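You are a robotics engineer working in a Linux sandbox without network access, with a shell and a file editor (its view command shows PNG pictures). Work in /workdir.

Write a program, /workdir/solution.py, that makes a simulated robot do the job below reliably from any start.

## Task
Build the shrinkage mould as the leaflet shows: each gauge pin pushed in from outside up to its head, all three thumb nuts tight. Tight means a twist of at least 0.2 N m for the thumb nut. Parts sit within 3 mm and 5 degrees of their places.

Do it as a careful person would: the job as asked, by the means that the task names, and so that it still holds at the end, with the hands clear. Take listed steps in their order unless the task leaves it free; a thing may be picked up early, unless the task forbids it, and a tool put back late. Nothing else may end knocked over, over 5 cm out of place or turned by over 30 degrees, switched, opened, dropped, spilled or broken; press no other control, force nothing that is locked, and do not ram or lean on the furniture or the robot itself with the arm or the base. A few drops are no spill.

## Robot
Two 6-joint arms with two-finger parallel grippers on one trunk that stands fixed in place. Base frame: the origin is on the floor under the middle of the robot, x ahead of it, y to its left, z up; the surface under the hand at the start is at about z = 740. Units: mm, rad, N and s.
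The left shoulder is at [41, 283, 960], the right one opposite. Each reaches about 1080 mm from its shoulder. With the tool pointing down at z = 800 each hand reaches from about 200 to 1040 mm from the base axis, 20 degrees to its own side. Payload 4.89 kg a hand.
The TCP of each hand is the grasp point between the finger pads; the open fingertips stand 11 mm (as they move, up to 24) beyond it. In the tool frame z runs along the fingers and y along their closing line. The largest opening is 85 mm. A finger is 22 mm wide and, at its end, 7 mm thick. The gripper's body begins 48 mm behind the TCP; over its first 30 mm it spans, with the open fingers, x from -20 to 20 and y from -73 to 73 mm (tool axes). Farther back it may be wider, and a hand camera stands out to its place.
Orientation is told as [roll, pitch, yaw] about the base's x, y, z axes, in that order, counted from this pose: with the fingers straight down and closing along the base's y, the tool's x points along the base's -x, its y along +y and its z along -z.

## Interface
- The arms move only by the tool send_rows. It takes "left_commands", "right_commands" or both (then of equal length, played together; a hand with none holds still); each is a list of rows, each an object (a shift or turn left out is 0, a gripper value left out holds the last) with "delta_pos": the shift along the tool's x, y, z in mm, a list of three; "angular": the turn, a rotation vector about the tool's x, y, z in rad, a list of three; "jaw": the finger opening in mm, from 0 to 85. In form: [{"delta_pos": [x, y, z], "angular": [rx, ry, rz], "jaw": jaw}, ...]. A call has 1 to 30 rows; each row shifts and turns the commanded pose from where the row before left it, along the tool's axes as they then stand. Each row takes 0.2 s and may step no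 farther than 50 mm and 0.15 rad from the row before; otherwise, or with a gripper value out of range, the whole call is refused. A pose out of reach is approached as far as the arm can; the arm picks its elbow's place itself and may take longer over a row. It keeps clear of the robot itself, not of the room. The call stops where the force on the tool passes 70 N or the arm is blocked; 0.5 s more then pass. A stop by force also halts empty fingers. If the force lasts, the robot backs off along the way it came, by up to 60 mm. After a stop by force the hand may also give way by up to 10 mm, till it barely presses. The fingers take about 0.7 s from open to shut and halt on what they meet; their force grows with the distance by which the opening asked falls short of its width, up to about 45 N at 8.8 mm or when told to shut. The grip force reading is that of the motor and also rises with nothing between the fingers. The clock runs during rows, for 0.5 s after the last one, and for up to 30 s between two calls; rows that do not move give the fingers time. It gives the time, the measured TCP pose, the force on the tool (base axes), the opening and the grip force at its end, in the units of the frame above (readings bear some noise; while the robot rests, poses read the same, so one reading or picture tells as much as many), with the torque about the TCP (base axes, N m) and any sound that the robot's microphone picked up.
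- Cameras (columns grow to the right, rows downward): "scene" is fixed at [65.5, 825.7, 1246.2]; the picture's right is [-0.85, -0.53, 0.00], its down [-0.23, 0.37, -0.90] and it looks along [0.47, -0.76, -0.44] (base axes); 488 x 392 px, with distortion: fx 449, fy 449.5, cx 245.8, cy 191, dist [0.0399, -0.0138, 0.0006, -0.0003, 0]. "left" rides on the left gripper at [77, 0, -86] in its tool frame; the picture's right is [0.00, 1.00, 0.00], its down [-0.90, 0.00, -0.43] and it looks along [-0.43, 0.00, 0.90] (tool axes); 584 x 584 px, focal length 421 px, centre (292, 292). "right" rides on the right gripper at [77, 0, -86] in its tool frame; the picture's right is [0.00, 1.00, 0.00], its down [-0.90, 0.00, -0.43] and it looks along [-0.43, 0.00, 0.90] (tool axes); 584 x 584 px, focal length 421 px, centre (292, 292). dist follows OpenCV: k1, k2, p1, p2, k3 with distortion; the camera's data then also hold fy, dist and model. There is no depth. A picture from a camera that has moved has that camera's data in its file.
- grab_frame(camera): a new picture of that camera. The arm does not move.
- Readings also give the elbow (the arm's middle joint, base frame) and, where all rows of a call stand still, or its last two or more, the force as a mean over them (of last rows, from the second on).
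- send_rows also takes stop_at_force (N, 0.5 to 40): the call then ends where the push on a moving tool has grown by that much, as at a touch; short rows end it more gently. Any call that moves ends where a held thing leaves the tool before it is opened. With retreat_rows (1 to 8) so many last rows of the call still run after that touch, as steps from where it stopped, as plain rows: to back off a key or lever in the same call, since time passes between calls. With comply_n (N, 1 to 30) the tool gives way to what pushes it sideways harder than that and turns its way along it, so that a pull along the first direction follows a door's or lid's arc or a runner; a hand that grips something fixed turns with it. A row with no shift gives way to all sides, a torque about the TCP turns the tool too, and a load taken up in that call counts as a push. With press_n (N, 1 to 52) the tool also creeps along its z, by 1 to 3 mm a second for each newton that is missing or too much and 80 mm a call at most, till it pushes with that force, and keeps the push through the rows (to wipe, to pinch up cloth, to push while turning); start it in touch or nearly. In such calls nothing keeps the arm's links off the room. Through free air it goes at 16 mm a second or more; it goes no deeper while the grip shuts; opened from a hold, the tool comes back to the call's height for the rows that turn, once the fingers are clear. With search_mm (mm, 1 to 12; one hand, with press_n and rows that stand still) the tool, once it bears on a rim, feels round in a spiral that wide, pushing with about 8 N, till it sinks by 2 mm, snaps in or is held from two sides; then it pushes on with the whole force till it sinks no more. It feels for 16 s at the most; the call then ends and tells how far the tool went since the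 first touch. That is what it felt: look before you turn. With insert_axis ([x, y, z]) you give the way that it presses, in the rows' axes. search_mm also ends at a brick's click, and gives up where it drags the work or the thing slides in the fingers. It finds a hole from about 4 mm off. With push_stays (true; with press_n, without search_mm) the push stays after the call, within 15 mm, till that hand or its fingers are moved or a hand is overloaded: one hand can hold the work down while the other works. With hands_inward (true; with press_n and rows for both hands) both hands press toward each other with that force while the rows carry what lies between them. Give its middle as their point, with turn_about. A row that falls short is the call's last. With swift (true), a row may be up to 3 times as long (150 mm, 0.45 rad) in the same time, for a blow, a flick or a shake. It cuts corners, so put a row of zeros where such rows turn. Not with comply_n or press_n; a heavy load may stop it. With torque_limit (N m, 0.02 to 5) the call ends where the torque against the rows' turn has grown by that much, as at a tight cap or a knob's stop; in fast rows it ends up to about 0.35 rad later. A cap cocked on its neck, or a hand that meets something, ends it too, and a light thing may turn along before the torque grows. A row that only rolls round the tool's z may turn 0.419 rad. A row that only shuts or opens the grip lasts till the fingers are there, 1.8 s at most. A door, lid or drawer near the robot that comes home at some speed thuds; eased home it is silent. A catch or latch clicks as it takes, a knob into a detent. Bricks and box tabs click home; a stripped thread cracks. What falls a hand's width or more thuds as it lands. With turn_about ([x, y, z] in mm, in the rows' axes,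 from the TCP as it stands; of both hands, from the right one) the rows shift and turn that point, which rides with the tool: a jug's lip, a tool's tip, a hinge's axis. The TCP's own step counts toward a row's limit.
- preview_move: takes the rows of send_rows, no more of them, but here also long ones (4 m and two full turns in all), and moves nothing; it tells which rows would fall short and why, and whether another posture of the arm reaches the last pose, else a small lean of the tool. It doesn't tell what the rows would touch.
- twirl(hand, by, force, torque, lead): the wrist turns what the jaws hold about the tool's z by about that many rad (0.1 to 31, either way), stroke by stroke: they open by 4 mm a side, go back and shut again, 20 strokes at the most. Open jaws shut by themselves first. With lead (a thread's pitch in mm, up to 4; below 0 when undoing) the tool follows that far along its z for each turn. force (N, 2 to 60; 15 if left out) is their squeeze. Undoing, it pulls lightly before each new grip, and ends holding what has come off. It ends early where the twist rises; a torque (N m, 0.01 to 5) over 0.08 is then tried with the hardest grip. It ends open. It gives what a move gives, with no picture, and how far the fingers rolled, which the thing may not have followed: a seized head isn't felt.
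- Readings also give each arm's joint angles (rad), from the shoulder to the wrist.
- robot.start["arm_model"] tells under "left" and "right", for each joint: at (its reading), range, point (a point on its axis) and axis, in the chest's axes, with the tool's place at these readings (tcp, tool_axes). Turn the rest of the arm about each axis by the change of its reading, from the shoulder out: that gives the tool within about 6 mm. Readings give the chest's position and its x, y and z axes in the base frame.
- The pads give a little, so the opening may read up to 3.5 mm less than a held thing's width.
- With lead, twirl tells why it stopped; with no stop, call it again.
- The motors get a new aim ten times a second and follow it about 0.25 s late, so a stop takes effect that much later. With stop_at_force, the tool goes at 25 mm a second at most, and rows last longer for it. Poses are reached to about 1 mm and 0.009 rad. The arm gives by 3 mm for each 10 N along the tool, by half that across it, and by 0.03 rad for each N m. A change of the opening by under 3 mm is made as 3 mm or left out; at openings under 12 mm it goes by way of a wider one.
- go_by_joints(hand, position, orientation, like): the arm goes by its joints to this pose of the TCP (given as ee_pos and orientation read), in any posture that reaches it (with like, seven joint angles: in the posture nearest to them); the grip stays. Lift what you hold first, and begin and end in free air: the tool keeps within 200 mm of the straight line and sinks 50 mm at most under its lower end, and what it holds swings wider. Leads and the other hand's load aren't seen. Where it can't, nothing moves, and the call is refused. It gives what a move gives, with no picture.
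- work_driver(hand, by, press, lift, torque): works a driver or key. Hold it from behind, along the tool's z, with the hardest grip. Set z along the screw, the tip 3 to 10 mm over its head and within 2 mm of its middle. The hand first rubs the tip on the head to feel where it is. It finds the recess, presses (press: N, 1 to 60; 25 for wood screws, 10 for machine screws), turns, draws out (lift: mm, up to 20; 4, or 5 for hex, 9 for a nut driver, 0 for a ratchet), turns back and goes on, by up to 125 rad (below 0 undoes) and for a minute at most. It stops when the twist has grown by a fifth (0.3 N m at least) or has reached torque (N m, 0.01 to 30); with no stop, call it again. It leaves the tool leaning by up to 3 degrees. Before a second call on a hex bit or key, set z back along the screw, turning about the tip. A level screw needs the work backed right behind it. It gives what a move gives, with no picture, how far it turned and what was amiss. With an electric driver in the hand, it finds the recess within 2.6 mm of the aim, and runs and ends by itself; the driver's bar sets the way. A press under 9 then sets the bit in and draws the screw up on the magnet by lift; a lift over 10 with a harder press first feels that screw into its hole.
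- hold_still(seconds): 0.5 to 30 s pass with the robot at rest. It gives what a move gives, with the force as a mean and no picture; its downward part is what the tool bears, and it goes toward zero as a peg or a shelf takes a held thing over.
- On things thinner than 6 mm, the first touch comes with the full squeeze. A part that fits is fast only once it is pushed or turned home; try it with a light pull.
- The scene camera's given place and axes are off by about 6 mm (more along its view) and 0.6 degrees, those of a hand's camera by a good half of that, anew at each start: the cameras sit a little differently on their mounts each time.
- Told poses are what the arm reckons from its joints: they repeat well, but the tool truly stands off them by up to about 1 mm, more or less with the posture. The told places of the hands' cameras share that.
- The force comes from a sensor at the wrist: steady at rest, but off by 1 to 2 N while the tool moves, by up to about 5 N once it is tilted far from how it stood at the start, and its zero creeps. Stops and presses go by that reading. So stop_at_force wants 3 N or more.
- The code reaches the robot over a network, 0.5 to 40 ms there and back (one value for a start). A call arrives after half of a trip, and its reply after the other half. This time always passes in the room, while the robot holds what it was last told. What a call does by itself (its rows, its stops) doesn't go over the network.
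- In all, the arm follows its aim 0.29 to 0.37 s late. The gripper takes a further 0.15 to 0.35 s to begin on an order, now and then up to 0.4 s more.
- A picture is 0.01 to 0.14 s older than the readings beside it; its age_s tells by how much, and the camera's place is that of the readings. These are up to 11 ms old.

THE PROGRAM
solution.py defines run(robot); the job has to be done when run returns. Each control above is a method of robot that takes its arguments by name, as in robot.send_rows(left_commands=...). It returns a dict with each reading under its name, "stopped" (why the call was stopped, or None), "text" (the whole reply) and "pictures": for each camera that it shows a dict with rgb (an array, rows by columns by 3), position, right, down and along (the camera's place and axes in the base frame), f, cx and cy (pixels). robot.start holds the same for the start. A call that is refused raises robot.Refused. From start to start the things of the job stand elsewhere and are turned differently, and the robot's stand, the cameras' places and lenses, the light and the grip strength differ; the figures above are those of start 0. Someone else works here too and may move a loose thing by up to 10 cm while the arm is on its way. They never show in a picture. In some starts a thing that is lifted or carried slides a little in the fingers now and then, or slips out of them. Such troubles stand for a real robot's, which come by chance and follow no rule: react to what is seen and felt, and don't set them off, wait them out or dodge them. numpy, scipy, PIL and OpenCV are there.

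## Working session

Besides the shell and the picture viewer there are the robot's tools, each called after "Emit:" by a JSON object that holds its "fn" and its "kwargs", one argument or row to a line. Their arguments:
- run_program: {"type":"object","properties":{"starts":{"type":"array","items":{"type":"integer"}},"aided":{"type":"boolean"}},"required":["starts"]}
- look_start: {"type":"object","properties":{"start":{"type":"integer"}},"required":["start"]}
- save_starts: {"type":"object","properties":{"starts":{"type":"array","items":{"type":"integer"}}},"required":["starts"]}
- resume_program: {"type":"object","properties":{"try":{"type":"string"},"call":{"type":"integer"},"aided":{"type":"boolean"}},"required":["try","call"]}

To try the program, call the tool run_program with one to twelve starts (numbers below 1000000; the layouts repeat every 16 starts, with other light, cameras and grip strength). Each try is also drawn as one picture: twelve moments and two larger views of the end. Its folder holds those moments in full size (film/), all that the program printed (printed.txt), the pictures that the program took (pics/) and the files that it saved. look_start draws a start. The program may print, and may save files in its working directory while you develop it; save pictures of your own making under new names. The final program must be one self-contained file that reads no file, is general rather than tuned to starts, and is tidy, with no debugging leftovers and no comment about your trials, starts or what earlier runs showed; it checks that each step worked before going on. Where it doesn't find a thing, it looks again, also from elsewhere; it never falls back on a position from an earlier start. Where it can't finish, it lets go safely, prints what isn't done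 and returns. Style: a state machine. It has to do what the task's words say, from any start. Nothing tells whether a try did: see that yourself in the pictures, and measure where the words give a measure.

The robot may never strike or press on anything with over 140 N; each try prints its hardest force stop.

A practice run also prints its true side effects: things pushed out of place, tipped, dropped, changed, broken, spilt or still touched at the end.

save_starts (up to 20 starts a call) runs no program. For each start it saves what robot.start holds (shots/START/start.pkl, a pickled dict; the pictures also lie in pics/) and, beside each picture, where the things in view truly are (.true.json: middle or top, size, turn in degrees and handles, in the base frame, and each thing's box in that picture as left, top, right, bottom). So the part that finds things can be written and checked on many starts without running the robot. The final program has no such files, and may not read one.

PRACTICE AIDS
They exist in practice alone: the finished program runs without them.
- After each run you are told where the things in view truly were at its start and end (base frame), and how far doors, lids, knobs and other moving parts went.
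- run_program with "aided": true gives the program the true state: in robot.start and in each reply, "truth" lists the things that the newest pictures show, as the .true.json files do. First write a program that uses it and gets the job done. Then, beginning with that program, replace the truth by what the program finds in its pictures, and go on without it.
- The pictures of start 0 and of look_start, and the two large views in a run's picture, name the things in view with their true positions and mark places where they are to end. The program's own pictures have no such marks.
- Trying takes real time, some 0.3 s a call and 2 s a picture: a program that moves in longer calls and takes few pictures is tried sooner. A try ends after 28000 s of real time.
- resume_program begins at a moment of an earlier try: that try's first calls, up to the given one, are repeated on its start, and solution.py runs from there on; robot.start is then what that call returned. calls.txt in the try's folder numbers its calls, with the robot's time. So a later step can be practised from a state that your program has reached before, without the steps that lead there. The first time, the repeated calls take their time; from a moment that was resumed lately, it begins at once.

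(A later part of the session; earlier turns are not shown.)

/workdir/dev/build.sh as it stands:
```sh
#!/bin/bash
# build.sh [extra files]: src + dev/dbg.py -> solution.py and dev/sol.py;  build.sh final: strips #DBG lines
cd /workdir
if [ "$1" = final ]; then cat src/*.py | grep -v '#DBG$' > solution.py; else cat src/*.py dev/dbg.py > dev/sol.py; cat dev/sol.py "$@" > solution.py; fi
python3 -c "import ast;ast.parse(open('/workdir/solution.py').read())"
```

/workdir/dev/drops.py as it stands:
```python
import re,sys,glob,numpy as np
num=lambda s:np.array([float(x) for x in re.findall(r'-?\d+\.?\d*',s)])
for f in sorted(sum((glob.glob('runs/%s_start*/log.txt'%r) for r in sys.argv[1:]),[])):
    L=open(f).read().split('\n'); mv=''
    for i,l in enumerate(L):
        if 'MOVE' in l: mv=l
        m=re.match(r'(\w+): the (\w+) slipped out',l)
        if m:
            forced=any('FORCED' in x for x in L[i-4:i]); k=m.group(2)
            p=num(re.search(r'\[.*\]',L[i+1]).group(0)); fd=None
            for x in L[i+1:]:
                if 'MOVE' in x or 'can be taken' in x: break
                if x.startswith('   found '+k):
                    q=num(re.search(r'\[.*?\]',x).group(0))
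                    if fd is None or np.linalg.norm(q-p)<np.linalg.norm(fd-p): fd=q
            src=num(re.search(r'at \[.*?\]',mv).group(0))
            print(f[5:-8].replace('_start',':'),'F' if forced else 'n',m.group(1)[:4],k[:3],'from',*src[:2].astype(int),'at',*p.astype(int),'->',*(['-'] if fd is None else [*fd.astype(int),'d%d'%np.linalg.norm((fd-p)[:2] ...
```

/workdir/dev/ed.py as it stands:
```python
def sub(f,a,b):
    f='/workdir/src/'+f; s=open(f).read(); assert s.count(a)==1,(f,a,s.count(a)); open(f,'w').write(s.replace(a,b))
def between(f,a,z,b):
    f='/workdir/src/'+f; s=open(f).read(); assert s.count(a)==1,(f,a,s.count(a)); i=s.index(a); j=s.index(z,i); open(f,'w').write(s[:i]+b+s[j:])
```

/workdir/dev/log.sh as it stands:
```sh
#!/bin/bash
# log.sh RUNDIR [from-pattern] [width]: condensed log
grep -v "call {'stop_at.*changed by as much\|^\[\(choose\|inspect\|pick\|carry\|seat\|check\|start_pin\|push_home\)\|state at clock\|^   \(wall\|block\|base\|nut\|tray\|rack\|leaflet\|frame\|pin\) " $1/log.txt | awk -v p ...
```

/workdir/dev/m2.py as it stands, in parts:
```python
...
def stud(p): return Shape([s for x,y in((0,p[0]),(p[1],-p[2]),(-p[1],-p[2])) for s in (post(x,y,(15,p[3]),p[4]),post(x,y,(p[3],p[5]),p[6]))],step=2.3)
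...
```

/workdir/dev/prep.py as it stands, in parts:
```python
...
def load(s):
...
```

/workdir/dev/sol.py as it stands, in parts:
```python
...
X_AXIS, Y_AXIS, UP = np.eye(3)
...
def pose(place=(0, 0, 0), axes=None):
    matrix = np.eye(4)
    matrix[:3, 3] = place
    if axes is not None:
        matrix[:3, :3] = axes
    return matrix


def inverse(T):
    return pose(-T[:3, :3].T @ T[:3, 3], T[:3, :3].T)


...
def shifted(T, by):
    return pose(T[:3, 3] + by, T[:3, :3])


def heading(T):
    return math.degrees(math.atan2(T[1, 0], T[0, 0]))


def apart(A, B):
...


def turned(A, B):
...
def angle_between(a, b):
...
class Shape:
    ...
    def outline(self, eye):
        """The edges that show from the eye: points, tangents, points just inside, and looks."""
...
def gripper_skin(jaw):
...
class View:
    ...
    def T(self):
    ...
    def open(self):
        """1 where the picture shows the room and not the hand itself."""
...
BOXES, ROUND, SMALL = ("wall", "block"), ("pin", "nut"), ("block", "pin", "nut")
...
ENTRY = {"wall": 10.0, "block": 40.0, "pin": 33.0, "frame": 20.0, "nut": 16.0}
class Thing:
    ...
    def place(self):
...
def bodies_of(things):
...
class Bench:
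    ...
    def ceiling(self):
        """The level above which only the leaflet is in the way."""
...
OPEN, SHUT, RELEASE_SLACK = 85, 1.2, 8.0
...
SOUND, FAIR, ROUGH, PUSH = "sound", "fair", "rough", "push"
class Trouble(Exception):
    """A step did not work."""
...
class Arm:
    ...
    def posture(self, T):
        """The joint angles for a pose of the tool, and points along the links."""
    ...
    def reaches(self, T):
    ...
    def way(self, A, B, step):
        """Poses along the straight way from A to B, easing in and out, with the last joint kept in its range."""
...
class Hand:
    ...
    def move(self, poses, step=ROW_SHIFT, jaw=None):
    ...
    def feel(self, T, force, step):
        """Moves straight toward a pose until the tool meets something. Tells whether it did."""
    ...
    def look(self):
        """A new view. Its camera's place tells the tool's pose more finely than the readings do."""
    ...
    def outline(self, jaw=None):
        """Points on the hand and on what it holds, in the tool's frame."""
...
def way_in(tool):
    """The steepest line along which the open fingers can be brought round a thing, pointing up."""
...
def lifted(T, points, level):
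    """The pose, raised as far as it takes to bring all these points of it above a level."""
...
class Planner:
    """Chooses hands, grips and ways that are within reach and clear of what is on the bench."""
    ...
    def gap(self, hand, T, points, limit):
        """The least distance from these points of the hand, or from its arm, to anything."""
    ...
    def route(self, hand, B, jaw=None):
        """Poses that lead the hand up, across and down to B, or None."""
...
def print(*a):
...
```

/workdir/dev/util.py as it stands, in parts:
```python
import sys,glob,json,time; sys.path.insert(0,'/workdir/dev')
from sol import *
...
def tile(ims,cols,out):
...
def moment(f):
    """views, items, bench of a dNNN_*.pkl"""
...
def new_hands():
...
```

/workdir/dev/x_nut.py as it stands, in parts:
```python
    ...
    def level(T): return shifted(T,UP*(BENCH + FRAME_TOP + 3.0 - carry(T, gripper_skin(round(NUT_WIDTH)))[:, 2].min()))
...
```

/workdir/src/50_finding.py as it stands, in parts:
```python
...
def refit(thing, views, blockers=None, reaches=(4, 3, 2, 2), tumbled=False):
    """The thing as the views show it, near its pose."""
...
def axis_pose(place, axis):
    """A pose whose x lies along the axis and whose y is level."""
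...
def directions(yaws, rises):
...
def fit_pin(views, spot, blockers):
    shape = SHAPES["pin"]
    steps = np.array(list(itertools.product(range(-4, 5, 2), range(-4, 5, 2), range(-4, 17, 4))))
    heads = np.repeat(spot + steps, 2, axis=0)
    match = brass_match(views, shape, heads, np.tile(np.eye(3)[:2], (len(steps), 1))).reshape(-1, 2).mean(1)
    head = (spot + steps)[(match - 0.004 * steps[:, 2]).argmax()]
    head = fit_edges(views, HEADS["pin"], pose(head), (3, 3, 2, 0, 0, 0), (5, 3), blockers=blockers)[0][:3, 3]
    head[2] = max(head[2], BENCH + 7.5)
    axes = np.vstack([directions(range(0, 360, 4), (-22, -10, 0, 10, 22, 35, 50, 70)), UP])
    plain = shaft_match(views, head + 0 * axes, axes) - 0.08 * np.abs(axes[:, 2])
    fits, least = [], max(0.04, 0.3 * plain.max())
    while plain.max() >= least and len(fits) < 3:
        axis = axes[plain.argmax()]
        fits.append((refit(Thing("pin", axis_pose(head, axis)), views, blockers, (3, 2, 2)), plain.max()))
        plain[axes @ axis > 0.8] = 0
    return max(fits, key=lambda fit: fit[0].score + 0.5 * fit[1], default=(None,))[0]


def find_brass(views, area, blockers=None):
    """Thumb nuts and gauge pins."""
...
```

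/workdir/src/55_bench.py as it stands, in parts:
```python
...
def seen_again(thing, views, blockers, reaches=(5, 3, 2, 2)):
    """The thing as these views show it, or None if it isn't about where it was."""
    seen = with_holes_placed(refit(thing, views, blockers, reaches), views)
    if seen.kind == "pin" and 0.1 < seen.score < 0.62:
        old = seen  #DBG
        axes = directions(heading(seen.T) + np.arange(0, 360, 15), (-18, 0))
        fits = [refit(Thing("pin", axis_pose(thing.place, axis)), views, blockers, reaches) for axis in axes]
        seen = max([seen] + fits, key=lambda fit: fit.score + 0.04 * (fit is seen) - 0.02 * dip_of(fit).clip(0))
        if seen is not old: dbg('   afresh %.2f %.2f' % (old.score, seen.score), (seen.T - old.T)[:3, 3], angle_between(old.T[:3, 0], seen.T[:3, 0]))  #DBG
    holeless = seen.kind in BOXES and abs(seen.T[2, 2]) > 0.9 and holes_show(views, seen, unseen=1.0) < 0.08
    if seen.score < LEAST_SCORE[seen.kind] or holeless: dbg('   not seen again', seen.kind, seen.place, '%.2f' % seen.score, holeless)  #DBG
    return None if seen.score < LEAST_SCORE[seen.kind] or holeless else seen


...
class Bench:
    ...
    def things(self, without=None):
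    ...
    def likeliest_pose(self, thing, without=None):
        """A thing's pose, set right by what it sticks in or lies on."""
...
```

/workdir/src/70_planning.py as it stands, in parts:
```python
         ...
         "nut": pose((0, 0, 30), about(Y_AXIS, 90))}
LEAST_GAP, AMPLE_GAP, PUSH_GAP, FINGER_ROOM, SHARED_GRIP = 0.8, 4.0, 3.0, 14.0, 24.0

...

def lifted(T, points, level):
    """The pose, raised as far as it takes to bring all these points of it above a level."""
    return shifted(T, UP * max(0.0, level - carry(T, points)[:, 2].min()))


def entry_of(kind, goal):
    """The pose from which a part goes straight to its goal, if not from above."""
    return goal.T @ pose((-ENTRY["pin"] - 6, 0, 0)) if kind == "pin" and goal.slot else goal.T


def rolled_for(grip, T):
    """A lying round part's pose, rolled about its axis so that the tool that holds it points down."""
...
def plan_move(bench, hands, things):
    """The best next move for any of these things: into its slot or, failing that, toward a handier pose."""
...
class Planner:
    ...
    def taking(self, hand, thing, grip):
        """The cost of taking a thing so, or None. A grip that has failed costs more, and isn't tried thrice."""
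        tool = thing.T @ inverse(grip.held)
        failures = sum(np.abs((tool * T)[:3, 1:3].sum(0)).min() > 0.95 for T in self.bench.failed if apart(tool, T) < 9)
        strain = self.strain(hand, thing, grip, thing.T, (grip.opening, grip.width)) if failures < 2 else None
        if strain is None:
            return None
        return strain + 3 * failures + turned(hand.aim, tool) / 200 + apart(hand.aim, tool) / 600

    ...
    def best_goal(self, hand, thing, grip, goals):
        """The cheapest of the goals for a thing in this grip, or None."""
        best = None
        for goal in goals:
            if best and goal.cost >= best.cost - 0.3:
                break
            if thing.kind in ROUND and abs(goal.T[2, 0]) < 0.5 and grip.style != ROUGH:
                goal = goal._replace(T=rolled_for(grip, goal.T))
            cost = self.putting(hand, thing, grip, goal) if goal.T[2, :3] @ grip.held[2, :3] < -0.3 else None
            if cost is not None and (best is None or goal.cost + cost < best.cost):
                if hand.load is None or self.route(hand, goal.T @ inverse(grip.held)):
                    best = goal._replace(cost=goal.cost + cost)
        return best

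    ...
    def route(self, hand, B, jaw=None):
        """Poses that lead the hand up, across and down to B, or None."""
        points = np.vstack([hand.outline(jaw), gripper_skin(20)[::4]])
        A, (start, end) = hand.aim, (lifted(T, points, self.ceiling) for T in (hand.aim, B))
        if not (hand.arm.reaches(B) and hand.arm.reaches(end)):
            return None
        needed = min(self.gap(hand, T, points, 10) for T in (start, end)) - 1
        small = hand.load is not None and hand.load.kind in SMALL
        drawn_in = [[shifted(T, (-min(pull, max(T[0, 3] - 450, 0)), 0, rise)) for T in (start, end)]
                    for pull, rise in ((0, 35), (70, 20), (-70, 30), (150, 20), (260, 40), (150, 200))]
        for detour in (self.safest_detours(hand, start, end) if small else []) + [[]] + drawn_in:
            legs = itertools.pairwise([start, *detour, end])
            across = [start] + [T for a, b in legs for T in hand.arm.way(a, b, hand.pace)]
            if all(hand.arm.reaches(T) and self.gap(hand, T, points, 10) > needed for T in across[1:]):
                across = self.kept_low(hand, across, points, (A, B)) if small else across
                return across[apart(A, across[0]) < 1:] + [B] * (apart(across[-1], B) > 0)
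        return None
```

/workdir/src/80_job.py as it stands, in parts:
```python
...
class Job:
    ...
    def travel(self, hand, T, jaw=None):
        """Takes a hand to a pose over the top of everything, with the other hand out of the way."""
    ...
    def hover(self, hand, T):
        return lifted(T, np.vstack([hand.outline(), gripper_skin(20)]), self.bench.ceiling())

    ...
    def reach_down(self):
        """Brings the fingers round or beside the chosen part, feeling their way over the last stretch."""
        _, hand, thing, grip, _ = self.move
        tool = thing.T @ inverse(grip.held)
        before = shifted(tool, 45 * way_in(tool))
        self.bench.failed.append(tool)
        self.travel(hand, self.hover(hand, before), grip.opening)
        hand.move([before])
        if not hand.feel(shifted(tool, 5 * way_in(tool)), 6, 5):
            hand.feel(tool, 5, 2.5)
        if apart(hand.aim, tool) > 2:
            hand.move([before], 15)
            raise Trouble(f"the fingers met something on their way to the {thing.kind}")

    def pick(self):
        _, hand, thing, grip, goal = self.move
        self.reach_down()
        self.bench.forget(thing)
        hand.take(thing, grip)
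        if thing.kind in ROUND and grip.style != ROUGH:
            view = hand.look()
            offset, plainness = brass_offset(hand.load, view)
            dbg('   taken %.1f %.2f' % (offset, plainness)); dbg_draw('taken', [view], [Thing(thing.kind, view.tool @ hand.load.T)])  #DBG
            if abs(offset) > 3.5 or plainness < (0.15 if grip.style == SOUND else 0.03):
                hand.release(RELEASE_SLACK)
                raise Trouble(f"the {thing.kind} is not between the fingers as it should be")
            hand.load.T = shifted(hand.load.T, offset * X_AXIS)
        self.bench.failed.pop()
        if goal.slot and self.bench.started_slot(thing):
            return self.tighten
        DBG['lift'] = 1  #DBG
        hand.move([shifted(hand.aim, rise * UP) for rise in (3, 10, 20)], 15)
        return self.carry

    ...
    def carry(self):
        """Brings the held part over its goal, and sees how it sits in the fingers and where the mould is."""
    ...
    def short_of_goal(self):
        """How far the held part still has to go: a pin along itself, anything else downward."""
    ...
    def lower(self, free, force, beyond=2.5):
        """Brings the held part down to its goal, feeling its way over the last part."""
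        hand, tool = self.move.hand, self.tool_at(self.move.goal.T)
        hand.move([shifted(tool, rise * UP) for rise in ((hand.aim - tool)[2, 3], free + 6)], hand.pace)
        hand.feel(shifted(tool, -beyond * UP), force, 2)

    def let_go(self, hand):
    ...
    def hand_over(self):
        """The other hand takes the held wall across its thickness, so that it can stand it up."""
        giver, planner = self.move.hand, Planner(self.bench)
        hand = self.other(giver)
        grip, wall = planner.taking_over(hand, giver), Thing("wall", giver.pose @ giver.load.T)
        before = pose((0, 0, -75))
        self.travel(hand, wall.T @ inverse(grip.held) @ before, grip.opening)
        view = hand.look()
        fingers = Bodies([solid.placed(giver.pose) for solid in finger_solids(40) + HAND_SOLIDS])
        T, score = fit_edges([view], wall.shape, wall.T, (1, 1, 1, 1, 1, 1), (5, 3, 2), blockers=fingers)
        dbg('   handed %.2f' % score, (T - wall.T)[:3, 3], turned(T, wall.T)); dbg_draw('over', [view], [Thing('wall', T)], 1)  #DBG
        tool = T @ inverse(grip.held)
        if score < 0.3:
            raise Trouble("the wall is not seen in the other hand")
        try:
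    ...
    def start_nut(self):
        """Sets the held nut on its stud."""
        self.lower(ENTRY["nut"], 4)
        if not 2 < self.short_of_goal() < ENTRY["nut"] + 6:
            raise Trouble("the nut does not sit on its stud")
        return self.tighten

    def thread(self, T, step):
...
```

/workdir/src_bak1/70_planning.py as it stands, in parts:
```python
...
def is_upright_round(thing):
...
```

```bash
cd /workdir; dev/log.sh runs/015_start67 "seat: the right" 200 | head -8;  grep -B12 "seat: the right" runs/015_start67/log.txt | cut -c1-200; echo; grep -m1 -B6 -A2 "has no clear way" runs/015_start62/log.txt | cut -c1-200; echo; grep -B22 "does not get tight" runs/015_start65/log.txt | cut -c1-130 | grep -v "call {" | tail -8; python3 dev/drops.py 015 | grep -v " wal \| fra " | awk '{d=$NF; sub("d","",d); if(d=="-"||d+0>60)print}'
```

```text
seat: the right hand was stopped: the arm fell short
TROUBLE right [674.01 116.52 824.86] 10.1 254.8
[recover]
recover: the right hand was stopped: the arm fell short
TROUBLE right [673.31 116.52 858.56] 10.1 257.3
[recover]
   MOVE right wall at [674. 114. 850.] -> [485. -45. 760.] cost 1.3 grip 0.0 open 26 held [-3.1  0.1 20.4] lean 15/16 cpu 66
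   in hand 0.68 [ 1.09 -0.23 12.23] [-0.08  6.26  0.01]
   MOVE right wall at [ 619. -178.  768.] -> ('wall', 1) cost 0.8 grip 0.0 open 26 held [ 0.   0.  17.5] lean 0/0 cpu 60
[inspect]
   -> d006_inspect.jpg
   seen 0.87 [-0.04  0.1   0.72] yaw -0.01 rise -0.1 z 28.3
   MOVE right wall at [ 619. -177.  768.] -> ('wall', 1) cost 0.4 grip 0.0 open 26 held [ 0.   0.  17.5] lean 0/0 cpu 60
[pick]
   width 10.1 [ 0.8 -0.2  1. ] [-0.29 -0.13  0.78]
[carry]
   in hand 0.49 [-3.12  0.13  2.9 ] [  0.03 -15.55   0.09]
   -> d007_carry.jpg
   mould 0.77 [ 0.27 -0.34 -0.02] 0.01
[seat]
seat: the right hand was stopped: the arm fell short

   MOVE right wall at [ 701. -228.  759.] -> [810. -70. 756.] cost 19.8 grip 16.2 open 48 held [ 0.   0.  13.9] lean 0/0 cpu 112
[inspect]
   -> d016_inspect.jpg
   seen 0.67 [ 1.17  0.01 -1.39] yaw -0.18 rise 0.8 z 17.1
   MOVE right wall at [ 702. -228.  758.] -> [860. -70. 760.] cost 7.4 grip 3.5 open 15 held [ 0.   0.  28.5] lean 47/0 cpu 114
[pick]
pick: the right hand has no clear way
TROUBLE right [ 700.65 -228.58  854.59] 85.1 517.4
[recover]

   stroke 60 0.27 False [ 1.1 -2.1 -1.1] [ 0.2 -4.7 -0.7] -0.02 -0.03 0.01 38.0
   stroke 15 0.10 True [ 3.6 -2.3 -0.8] [-0.8 -0.8 -0.5] -0.02 -0.03 0.01 21.7
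   stroke 60 0.24 False [ 1.4 -1.4 -0.9] [-1.5 -4.4 -1.1] -0.01 -0.05 0.03 37.9
   stroke 15 0.10 True [ 0.7  0.5 -1. ] [-1.1  0.1 -1.4] -0.04 -0.03 0.03 22.1
   stroke 57 0.23 False [ 1.8 -0.9 -0.8] [-2.6 -3.6 -0.5] -0.03 -0.04 0.09 37.8
   stroke 15 0.10 True [ 0.2  1.1 -1.3] [-0.8 -0.5 -1.5] -0.04 -0.07 -0.01 21.7
   stroke 38 0.23 False [ 1.3 -0.5 -0.7] [ 6.   1.2 -1.6] -0.01 -0.02 0.17 37.9
tighten: the nut does not get tight
015:61 F carr blo from 722 -525 at 713 -463 828 -> 778 -501 759 d75
015:62 n carr pin from 780 260 at 687 207 837 -> 524 405 749 d255
015:62 n carr pin from 560 55 at 560 69 805 -> -
015:63 F carr pin from 449 55 at 450 57 806 -> 642 419 747 d409
015:65 F carr blo from 603 -317 at 625 -271 828 -> 564 -314 753 d75
015:65 F carr nut from 781 412 at 757 265 825 -> 847 342 754 d118
015:67 F carr blo from 437 167 at 587 195 868 -> 526 184 776 d62
015:67 F carr pin from 395 349 at 441 257 805 -> 412 320 757 d68
```

```bash
cd /workdir; dev/log.sh runs/015_start62 "not between the fingers" 150 | grep -v "^\[\|filled\|TROUBLE" | head -60;  grep -m1 -B14 "not between the fingers" runs/015_start62/log.txt | grep -v "^\[" | cut -c1-150
```

```text
pick: the pin is not between the fingers as it should be
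@d116[survey]
   found pin 0.47 [715.09 246.21 748.22] [-0.03 -0.    1.  ] yaw -97 []
   MOVE left pin at [715. 246. 748.] -> [550. 130. 748.] cost 9.0 grip 2.0 open 29 held [ 0.   0.  19.3] lean 2/0 cpu 315
@d117   seen 0.41 [-0.48 -1.96 -3.79] yaw -3.55 rise 1.4 z 4.4
   MOVE left pin at [715. 244. 747.] -> [550. 130. 748.] cost 8.0 grip 1.2 open 23 held [-5.   0.  19.3] lean 1/0 cpu 319
   width 15.7 [ 0.  -0.5  2.5] [ 0.44  0.22 -0.08]
   taken -6.8 0.01
@d118pick: the pin is not between the fingers as it should be
@d119[survey]
choose: no pin can be taken
@d120[survey]
choose: no pin can be taken
   found pin 0.63 [715.01 246.19 749.14] [ 1.    0.   -0.02] yaw 180 []
@d121   MOVE left pin at [715. 246. 748.] -> [560.  55. 748.] cost 19.0 grip 16.0 open 25 held [ 0.   0.  19.5] lean 0/0 cpu 357
@d122   seen 0.83 [ 0.62 -0.53  0.54] yaw 180.11 rise 89.7 z 8.0
   MOVE left pin at [716. 246. 748.] -> [560.  55. 748.] cost 17.3 grip 16.0 open 25 held [ 0.   0.  19.5] lean 0/0 cpu 370
   width 15.7 [-0.1  0.7  2. ] [ 0.04 -0.14  0.04]
   rest [-0.84  0.1  -0.24] [-0.4 -0.4  2.7]
   found pin 0.36 [560.14  54.39 747.03] [ 0.01 -0.    1.  ] yaw -32 []
@d123   MOVE left pin at [560.  54. 748.] -> ('pin', 3) cost 3.4 grip 0.0 open 29 held [-6.5  0.  19.3] lean 0/0 cpu 372
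   not seen again pin [561.    54.74 745.82] 0.25 False
@d124inspect: the pin is not where it was
   found pin 0.37 [559.97  54.84 747.93] [-0.  0.  1.] yaw -31 []
@d125   MOVE left pin at [560.  55. 748.] -> ('pin', 3) cost 3.3 grip 0.0 open 29 held [-6.5  0.  19.3] lean 0/0 cpu 376
   not seen again pin [560.72  54.83 746.23] 0.25 False
@d126inspect: the pin is not where it was
   found pin 0.38 [560.89  55.6  749.57] [-0.46 -0.    0.89] yaw 39 []
@d127   MOVE left pin at [561.  56. 759.] -> [550.  55. 748.] cost 1.0 grip 0.0 open 29 held [-6.5  0.  19.3] lean 27/0 cpu 380
   afresh 0.16 0.24 [-2.34 -1.33 -0.94] 136.7485944291478
   not seen again pin [559.55  55.37 756.75] 0.24 False
@d128inspect: the pin is not where it was
   found pin 0.38 [560.43  55.43 750.5 ] [-0.49  0.    0.87] yaw 40 []
@d129   MOVE left pin at [560.  55. 761.] -> [550.  55. 748.] cost 1.0 grip 0.0 open 29 held [-6.5  0.  19.3] lean 29/0 cpu 385
   afresh 0.15 0.23 [-2.66 -2.31 -0.46] 137.3379994603182
   not seen again pin [559.56  55.2  758.48] 0.23 False
@d130inspect: the pin is not where it was
   found pin 0.85 [559.99  55.14 748.91] [ 1. -0. -0.] yaw 180 []
@d131   MOVE left pin at [560.  55. 748.] -> [560. 130. 748.] cost 17.5 grip 16.0 open 25 held [ 0.   0.  19.5] lean 0/0 cpu 410
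@d132   seen 0.83 [0.   0.25 0.84] yaw 180.17 rise 89.8 z 8.3
   MOVE left pin at [560.  55. 748.] -> [560. 130. 748.] cost 16.9 grip 16.0 open 25 held [ 0.   0.  19.5] lean 0/0 cpu 431
   width 15.7 [-0.3 -0.2  2.1] [ 0.39 -0.39  0.13]
   rest [ 0.01 -0.06 -0.13] [0.  0.2 2. ]
   found pin 0.83 [559.42 130.52 748.45] [ 1.   -0.   -0.01] yaw 180 []
   found pin 0.54 [758.37 220.64 795.74] [ 0.06 -0.    1.  ] yaw -91 []
@d133   MOVE left pin at [758. 221. 796.] -> [575.  30. 748.] cost 1.2 grip 0.0 open 29 held [-6.5  0.  19.3] lean 4/0 cpu 433
   afresh 0.20 0.28 [ 2.18  2.83 -0.36] 105.32057265427976
   not seen again pin [758.76 220.35 795.59] 0.28 False
@d134inspect: the pin is not where it was
@d135   MOVE left pin at [559. 131. 748.] -> [560.  55. 748.] cost 16.9 grip 16.0 open 25 held [ 0.   0.  19.5] lean 0/0 cpu 461
@d136   seen 0.86 [-0.07 -0.21  1.37] yaw 179.94 rise 89.8 z 8.9
   MOVE left pin at [559. 130. 748.] -> [560.  55. 748.] cost 16.6 grip 16.0 open 25 held [ 0.   0.  19.5] lean 0/0 cpu 481
   width 15.7 [-0.7 -1.   1.9] [ 0.12 -0.2  -0.31]
   rest [-0.07 -0.24  0.61] [-0.2 -0.7  2.9]
   found pin 0.85 [560.33  55.25 748.3 ] [ 1.  0. -0.] yaw 180 []
@d137   MOVE left pin at [560.  55. 748.] -> [560. 130. 748.] cost 17.1 grip 16.0 open 25 held [ 0.   0.  19.5] lean 0/0 cpu 502
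@d138   seen 0.85 [-0.06  0.15  0.44] yaw 180.04 rise 89.9 z 7.9
   MOVE left pin at [560.  55. 748.] -> [560. 130. 748.] cost 16.8 grip 16.0 open 25 held [ 0.   0.  19.5] lean 0/0 cpu 521
   width 15.1 [-0.3 -0.5  1.9] [0.33 0.02 0.19]
   call {} stopped in row 4 (left hand): the held thing left the tool; the commanded pose is now the measured one [-0.3 -0.9  1.5] 5.6
   found pin 0.38 [714.13 244.87 751.43] [-0.09  0.    1.  ] yaw 77 []
   -> d113_search.jpg
   state at clock 1958.8
   MOVE left pin at [714. 245. 751.] -> [551. 125. 748.] cost 4.3 grip 2.0 open 29 held [ 0.   0.  19.3] lean 5/0 cpu 299
   afresh 0.31 0.40 [ 0.27  0.68 -1.01] 177.89392952147173
   -> d114_inspect.jpg
   seen 0.40 [ 0.85  1.12 -2.06] yaw -183.35 rise 1.3 z 9.4
   MOVE left pin at [715. 246. 749.] -> [550. 130. 748.] cost 6.7 grip 4.7 open 23 held [ 0.  0. 21.] lean 1/0 cpu 303
   width 15.7 [-0.2 -0.5  2.4] [ 0.18 -0.5  -0.73]
   taken -5.6 0.01
   -> d115_taken.jpg
pick: the pin is not between the fingers as it should be
```

```bash
cd /workdir; cat > /tmp/e.py <<'E'
import sys; sys.path.insert(0,'/workdir/dev')
from ed import *
sub('50_finding.py','''        plain[axes @ axis > 0.8] = 0
''','''        plain[axes @ axis > 0.8] = 0
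    standing = refit(Thing("pin", axis_pose(head, UP)), views, blockers, (3, 2, 2))
    fits += [(standing, 0.1)] * (standing.score > 0.55)
''')
sub('55_bench.py','''        axes = directions(heading(seen.T) + np.arange(0, 360, 15), (-18, 0))
''','''        axes = np.vstack([directions(heading(seen.T) + np.arange(0, 360, 15), (-18, 0)), UP])
''')
sub('70_planning.py','''                goal = goal._replace(T=rolled_for(grip, goal.T))
''','''                goal = goal._replace(T=shifted(rolled_for(grip, goal.T), LAYING_GAP * is_upright_round(thing) * UP))
''')
sub('70_planning.py','LEAST_GAP, AMPLE_GAP, PUSH_GAP, FINGER_ROOM, SHARED_GRIP = 0.8, 4.0, 3.0, 14.0, 24.0','LEAST_GAP, AMPLE_GAP, PUSH_GAP, LAYING_GAP, FINGER_ROOM, SHARED_GRIP = 0.8, 4.0, 3.0, 6.0, 14.0, 24.0')
sub('80_job.py','''        if thing.kind in ROUND and grip.style != ROUGH:
            view = hand.look()''','''        if thing.kind in ROUND and grip.style != ROUGH and thing.T[2, 0] < 0.9:
            view = hand.look()''')
E
python3 /tmp/e.py; dev/build.sh; cat > /tmp/up.py <<'E'
import sys; sys.path.insert(0,'/workdir/dev')
from util import *
from builtins import print
R='runs/015_start62/'; hands=new_hands()
for n,c in ((113,(715,246)),(116,(715,246)),(120,(715,246)),(123,(560,55)),(125,(560,55)),(127,(560,55))):
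    views,items,b=moment(R+'d%03d_search.pkl'%n); b.loose=[t for t in b.loose if t.kind!='pin']
    f=[t for t in find_brass(views,(c[0]-60,c[0]+60,c[1]-60,c[1]+60),bodies_of(b.things())) if np.linalg.norm(t.place[:2]-c)<20]
    print(n,[(round(t.score,2),t.T[2,0].round(2)) for t in f],end=' ')
    if f and n in(113,123):
        t=Thing('pin',b.likeliest_pose(f[0])); b.loose.append(t); m=plan_move(b,hands,[t]); print(m and (m.grip.style,m.cost,m.goal.T[:3,3],m.goal.T[2,0]))
    print()
S=[]
for f in sorted(glob.glob('runs/015_start6[0-7]/d*_inspect.pkl')):
    views,items,b=moment(f); t=items[0]
    if t.kind=='pin' and abs(t.T[2,0])<.3 and not('start62' in f and f>R+'d113'):
        S.append(refit(Thing('pin',axis_pose(t.place,UP)),views,None,(3,2,2)).score)
print(len(S),np.sort(S)[::-1][:8])
E
python3 /tmp/up.py
```

```text
113 [(0.74, np.float64(1.0))] ('fair', np.float64(6.707630673041105), array([551.34, 135.  , 753.5 ]), np.float64(0.0))

116 [(0.81, np.float64(1.0))] 
120 [(0.75, np.float64(1.0))] 
123 [(0.8, np.float64(1.0))] ('fair', np.float64(6.842865892502541), array([568.66,  60.  , 753.5 ]), np.float64(0.0))

125 [(0.87, np.float64(1.0))] 
127 [(0.81, np.float64(1.0))] 
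92 [0.51 0.49 0.49 0.49 0.48 0.47 0.46 0.46]
```

```bash
cd /workdir; grep -n "does not get tight" runs/015_start65/log.txt; awk '/\[start_nut\]/{n=NR} /does not get tight/{print n; exit}' runs/015_start65/log.txt > /tmp/n; tail -n +$(( $(cat /tmp/n) - 12 )) runs/015_start65/log.txt | grep -v "call {\|^\[\|filled\|state at" | cut -c1-120 | awk '/stroke/{printf "%s/%s/%s/%s/%s ", $2,$3,substr($4,1,1),$(NF-1),$NF; next} {print}' | head -32
```

```text
953:tighten: the nut does not get tight
   -> d128_inspect.jpg
   seen 0.86 [0.13 1.25 1.32] yaw -0.42 rise -88.4 z 31.3
   MOVE left nut at [760. 206. 770.] -> ('nut', 1) cost 6.0 grip 3.8 open 42 held [-0.  0. 13.] lean 17/17 cpu 414
   width 26.8 [ 0.   0.  -0.8] [-0.7  -0.36  0.09]
   taken -1.1 0.35
   -> d129_taken.jpg
   brass 0.3 0.17
   -> d130_carry.jpg
   mould 0.62 [-0.13 -0.05  0.01] 0.08
   rest [-0.45  0.38 -8.  ] [-0.4 -0.1 -0.9]
9/0.10/T/0.01/23.1 60/0.32/F/0.03/37.6 15/0.10/T/0.02/22.0 19/0.45/F/0.14/38.1 15/0.10/F/0.11/22.1 15/0.10/T/0.02/22.0 60/0.32/F/0.05/37.5 15/0.10/T/0.06/21.8 19/0.45/F/0.15/38.1 15/0.10/T/0.01/21.0 60/0.27/F/0.01/38.0 15/0.10/T/0.01/21.7 60/0.24/F/0.03/37.9 15/0.10/T/0.03/22.1 57/0.23/F/0.09/37.8 15/0.10/T/-0.01/21.7 38/0.23/F/0.17/37.9 tighten: the nut does not get tight
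TROUBLE left [852.69 -91.78 852.91] 34.4 2437.7
   found nut 0.90 [856.94 -90.12 836.23] [-1.  0.  0.] yaw 92 [('nut', 1)]
   -> d131_search.jpg
   MOVE right nut at [856. -90. 836.] -> ('nut', 1) cost 2.0 grip 0.0 open 42 held [ 0.  0. 13.] lean 0/0 cpu 419
   -> d132_inspect.jpg
   seen 0.68 [ 0.62 -0.17 -0.35] yaw -180.20 rise -87.5 z 95.9
   MOVE right nut at [856. -90. 836.] -> ('nut', 1) cost 1.0 grip 0.0 open 42 held [ 0.  0. 13.] lean 0/0 cpu 419
   width 25.9 [2.3 2.4 1.7] [ 0.8  -0.51  0.36]
   taken 0.4 0.40
   -> d133_taken.jpg
31/0.10/F/0.02/23.2 42/0.10/F/0.02/22.0 42/0.10/T/-0.13/21.2 60/0.32/T/-0.16/37.6    tight after 2.6 turns, clock 2561
   clock 2562
   -> d134_check.jpg
   mould 0.60 [-0.3   0.05 -0.36] 0.09
   -> d135_review.jpg
   MOVE right pin at [ 798. -138.  776.] -> ('pin', 0) cost 1.5 grip 0.5 open 0 held [-22.   -0.   19.1] lean 0/0 cpu 42
   -> d136_inspect.jpg
   seen 0.69 [ 1.2  -0.69  0.88] yaw -5.53 rise -0.7 z 36.9
   MOVE right pin at [ 798. -139.  776.] -> ('pin', 0) cost 0.8 grip 0.5 open 0 held [-22.   -0.   19.1] lean 0/0 cpu 42
   pushed 4.7 of 1.9 [-0.2 -6.7  1.6]
   clock 2637
```

```bash
cd /workdir; cat > /tmp/e.py <<'E'
import sys; sys.path.insert(0,'/workdir/dev')
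from ed import *
sub('80_job.py','''        """Sets the held nut on its stud."""
        self.lower(ENTRY["nut"], 4)
        if not 2 < self.short_of_goal() < ENTRY["nut"] + 6:
            raise Trouble("the nut does not sit on its stud")
        return self.tighten
''','''        """Sets the held nut on its stud. If the tool has to lean for that, the nut is taken afresh to be turned."""
        hand = self.move.hand
        self.lower(ENTRY["nut"], 4)
        if not 2 < self.short_of_goal() < ENTRY["nut"] + 6:
            raise Trouble("the nut does not sit on its stud")
        if angle_between(hand.aim[:3, 2], -UP) < 5:
            return self.tighten
        self.bench.loose.append(Thing("nut", hand.pose @ hand.load.T))
        self.let_go(hand)
        return self.choose
''')
E
python3 /tmp/e.py; dev/build.sh; grep "MOVE\|no clear" runs/015_start62/log.txt | grep -B1 "no clear" | grep MOVE | cut -c1-150; cat > /tmp/rt.py <<'E'
import sys; sys.path.insert(0,'/workdir/dev')
from util import *
from builtins import print
views,items,b=moment('runs/015_start62/d016_inspect.pkl'); hands=new_hands(); h=hands[1]; h.aim=views[-1].tool; h.width=85
t=min(b.loose,key=lambda t:apart(t.T,items[0].T)); t.T=b.likeliest_pose(items[0],t)
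m=plan_move(b,hands,[t]); print(m.hand.side,m.cost,m.grip.held[:3,3]); tool=t.T@inverse(m.grip.held); before=shifted(tool,45*way_in(tool))
B=lifted(before,np.vstack([h.outline(),gripper_skin(20)]),b.ceiling()); P=Planner(b)
print(h.arm.posture(h.aim)[0],h.arm.posture(tool)[0],h.arm.posture(B)[0],h.arm.low,h.arm.high,P.route(h,B,m.grip.opening) is None,sep='\n')
for T in h.arm.way(h.aim,B,48)[::2]: print(h.arm.posture(T)[0],h.arm.reaches(T),P.gap(h,T,h.outline(),10))
E
python3 /tmp/rt.py
```

```text
   MOVE right wall at [ 702. -228.  758.] -> [860. -70. 760.] cost 7.4 grip 3.5 open 15 held [ 0.   0.  28.5] lean 47/0 cpu 114
   MOVE right wall at [ 702. -228.  757.] -> [560. 130. 760.] cost 9.9 grip 5.0 open 15 held [-12.    0.   28.5] lean 47/0 cpu 120
   MOVE right wall at [ 703. -227.  759.] -> ('wall', 1) cost 16.2 grip 6.5 open 15 held [-0.   0.  28.5] lean 48/15 cpu 133
   MOVE right wall at [ 702. -229.  757.] -> [560. 130. 760.] cost 12.2 grip 6.0 open 26 held [ 0.   0.  36.5] lean 47/0 cpu 145
   MOVE right wall at [ 702. -229.  758.] -> [560. 130. 760.] cost 11.2 grip 7.5 open 15 held [-24.    0.   28.5] lean 47/0 cpu 154
   MOVE right wall at [ 703. -228.  759.] -> [560. 130. 760.] cost 9.9 grip 7.5 open 15 held [24.   0.  28.5] lean 47/0 cpu 161
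   MOVE right wall at [ 702. -227.  757.] -> [560. 130. 760.] cost 13.3 grip 5.0 open 15 held [12.   0.  28.5] lean 47/0 cpu 172
   MOVE right wall at [ 702. -228.  757.] -> [560. 130. 760.] cost 13.0 grip 5.0 open 15 held [-12.    0.   28.5] lean 47/0 cpu 184
right 7.393624840705438 [ 0.   0.  28.5]
[ 0.09  0.58  1.59  2.16  1.57 -1.42]
[ 0.06  1.22  0.59  0.99  1.49 -1.48]
[ 0.05  1.39  0.    0.57  1.49 -1.48]
[-2.85 -1.54  0.28 -1.03  0.4  -2.93]
[2.85 1.83 2.74 4.64 2.74 2.93]
True
[ 0.09  0.59  1.55  2.1   1.57 -1.42] True 10.0
[ 0.08  0.64  1.43  1.93  1.55 -1.43] True 10.0
[ 0.07  0.75  1.21  1.65  1.53 -1.44] True 10.0
[ 0.06  0.91  0.9   1.3   1.51 -1.46] True 10.0
[ 0.06  1.1   0.55  0.97  1.5  -1.47] True 10.0
[ 0.05  1.34  0.08  0.64  1.5  -1.48] False 10.0
```

```bash
cd /workdir; cat > /tmp/e.py <<'E'
import sys; sys.path.insert(0,'/workdir/dev')
from ed import *
sub('70_planning.py','''        if strain is None:
            return None
        return strain + 3''','''        if strain is None or not hand.arm.reaches(hovering(before(tool), gripper_skin(OPEN), self.ceiling)):
            return None
        return strain + 3''')
between('70_planning.py','def lifted(T, points, level):','def entry_of','''def before(tool):
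    """The pose from which the fingers are brought round a thing."""
    return shifted(tool, 45 * way_in(tool))


def hovering(T, points, level):
    """The tool's pose, raised as far as it takes to bring these points and the shut fingertips above a level."""
    lowest = min(carry(T, some)[:, 2].min() for some in (points, gripper_skin(20)))
    return shifted(T, UP * max(0.0, level - lowest))


''')
sub('70_planning.py','(lifted(T, points, self.ceiling) for T in (hand.aim, B))','(hovering(T, points, self.ceiling) for T in (hand.aim, B))')
sub('80_job.py','return lifted(T, np.vstack([hand.outline(), gripper_skin(20)]), self.bench.ceiling())','return hovering(T, hand.outline(), self.bench.ceiling())')
sub('80_job.py','''        before = shifted(tool, 45 * way_in(tool))
''','')
sub('80_job.py','''        self.travel(hand, self.hover(hand, before), grip.opening)
        hand.move([before])
''','''        self.travel(hand, self.hover(hand, before(tool)), grip.opening)
        hand.move([before(tool)])
''')
sub('80_job.py','hand.move([before], 15)\n            raise Trouble(f"the fingers met','hand.move([before(tool)], 15)\n            raise Trouble(f"the fingers met')
s=open('/workdir/src/80_job.py').read().replace('before = pose((0, 0, -75))','back = pose((0, 0, -75))').replace('@ before','@ back'); open('/workdir/src/80_job.py','w').write(s)
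sub('80_job.py','''        hand.move([shifted(tool, rise * UP) for rise in ((hand.aim - tool)[2, 3], free + 6)], hand.pace)
        hand.feel(shifted(tool, -beyond * UP), force, 2)
''','''        hand.move([shifted(tool, (hand.aim - tool)[2, 3] * UP)], hand.pace)
        if not hand.feel(shifted(tool, (free + 6) * UP), 8, 5):
            hand.feel(shifted(tool, -beyond * UP), force, 2)
''')
E
python3 /tmp/e.py; dev/build.sh; grep -n "lifted\|before" src/*.py | cut -c1-110; sed -i 's/lifted(/hovering(/g' dev/t20.py dev/drop.py; cat > /tmp/v.py <<'E'
import sys; sys.path.insert(0,'/workdir/dev')
from util import *
tile([cv2.imread('runs/015_start67/d00%d_carry.jpg'%n)[200:] for n in (7,8)],2,'/tmp/a.jpg')
E
python3 /tmp/v.py; python3 /tmp/rt.py | head -1
```

```text
src/30_views.py:132:    before, here, after = slope[:, :-2], slope[:, 1:-1], slope[:, 2:]
src/30_views.py:133:    peaks = np.where((here >= before) & (here > after) & (here > 0), here, 0)
src/30_views.py:136:    a, b, c = before[rows, best], here[rows, best], after[rows, best]
src/55_bench.py:77:    """The thing, made level where it surely is so, and lifted where it dips into the bench
src/70_planning.py:103:def before(tool):
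src/70_planning.py:201:        if strain is None or not hand.arm.reaches(hovering(before(tool), gripper_skin(O
src/80_job.py:200:        self.travel(hand, self.hover(hand, before(tool)), grip.opening)
src/80_job.py:201:        hand.move([before(tool)])
src/80_job.py:205:            hand.move([before(tool)], 15)
right 11.240791717829124 [ 0.   0.  36.5]Traceback (most recent call last):
  File "/tmp/rt.py", line 7, in <module>
    B=lifted(before,np.vstack([h.outline(),gripper_skin(20)]),b.ceiling()); P=Planner(b)
      ^^^^^^
NameError: name 'lifted' is not defined. Did you mean: 'shifted'?
```

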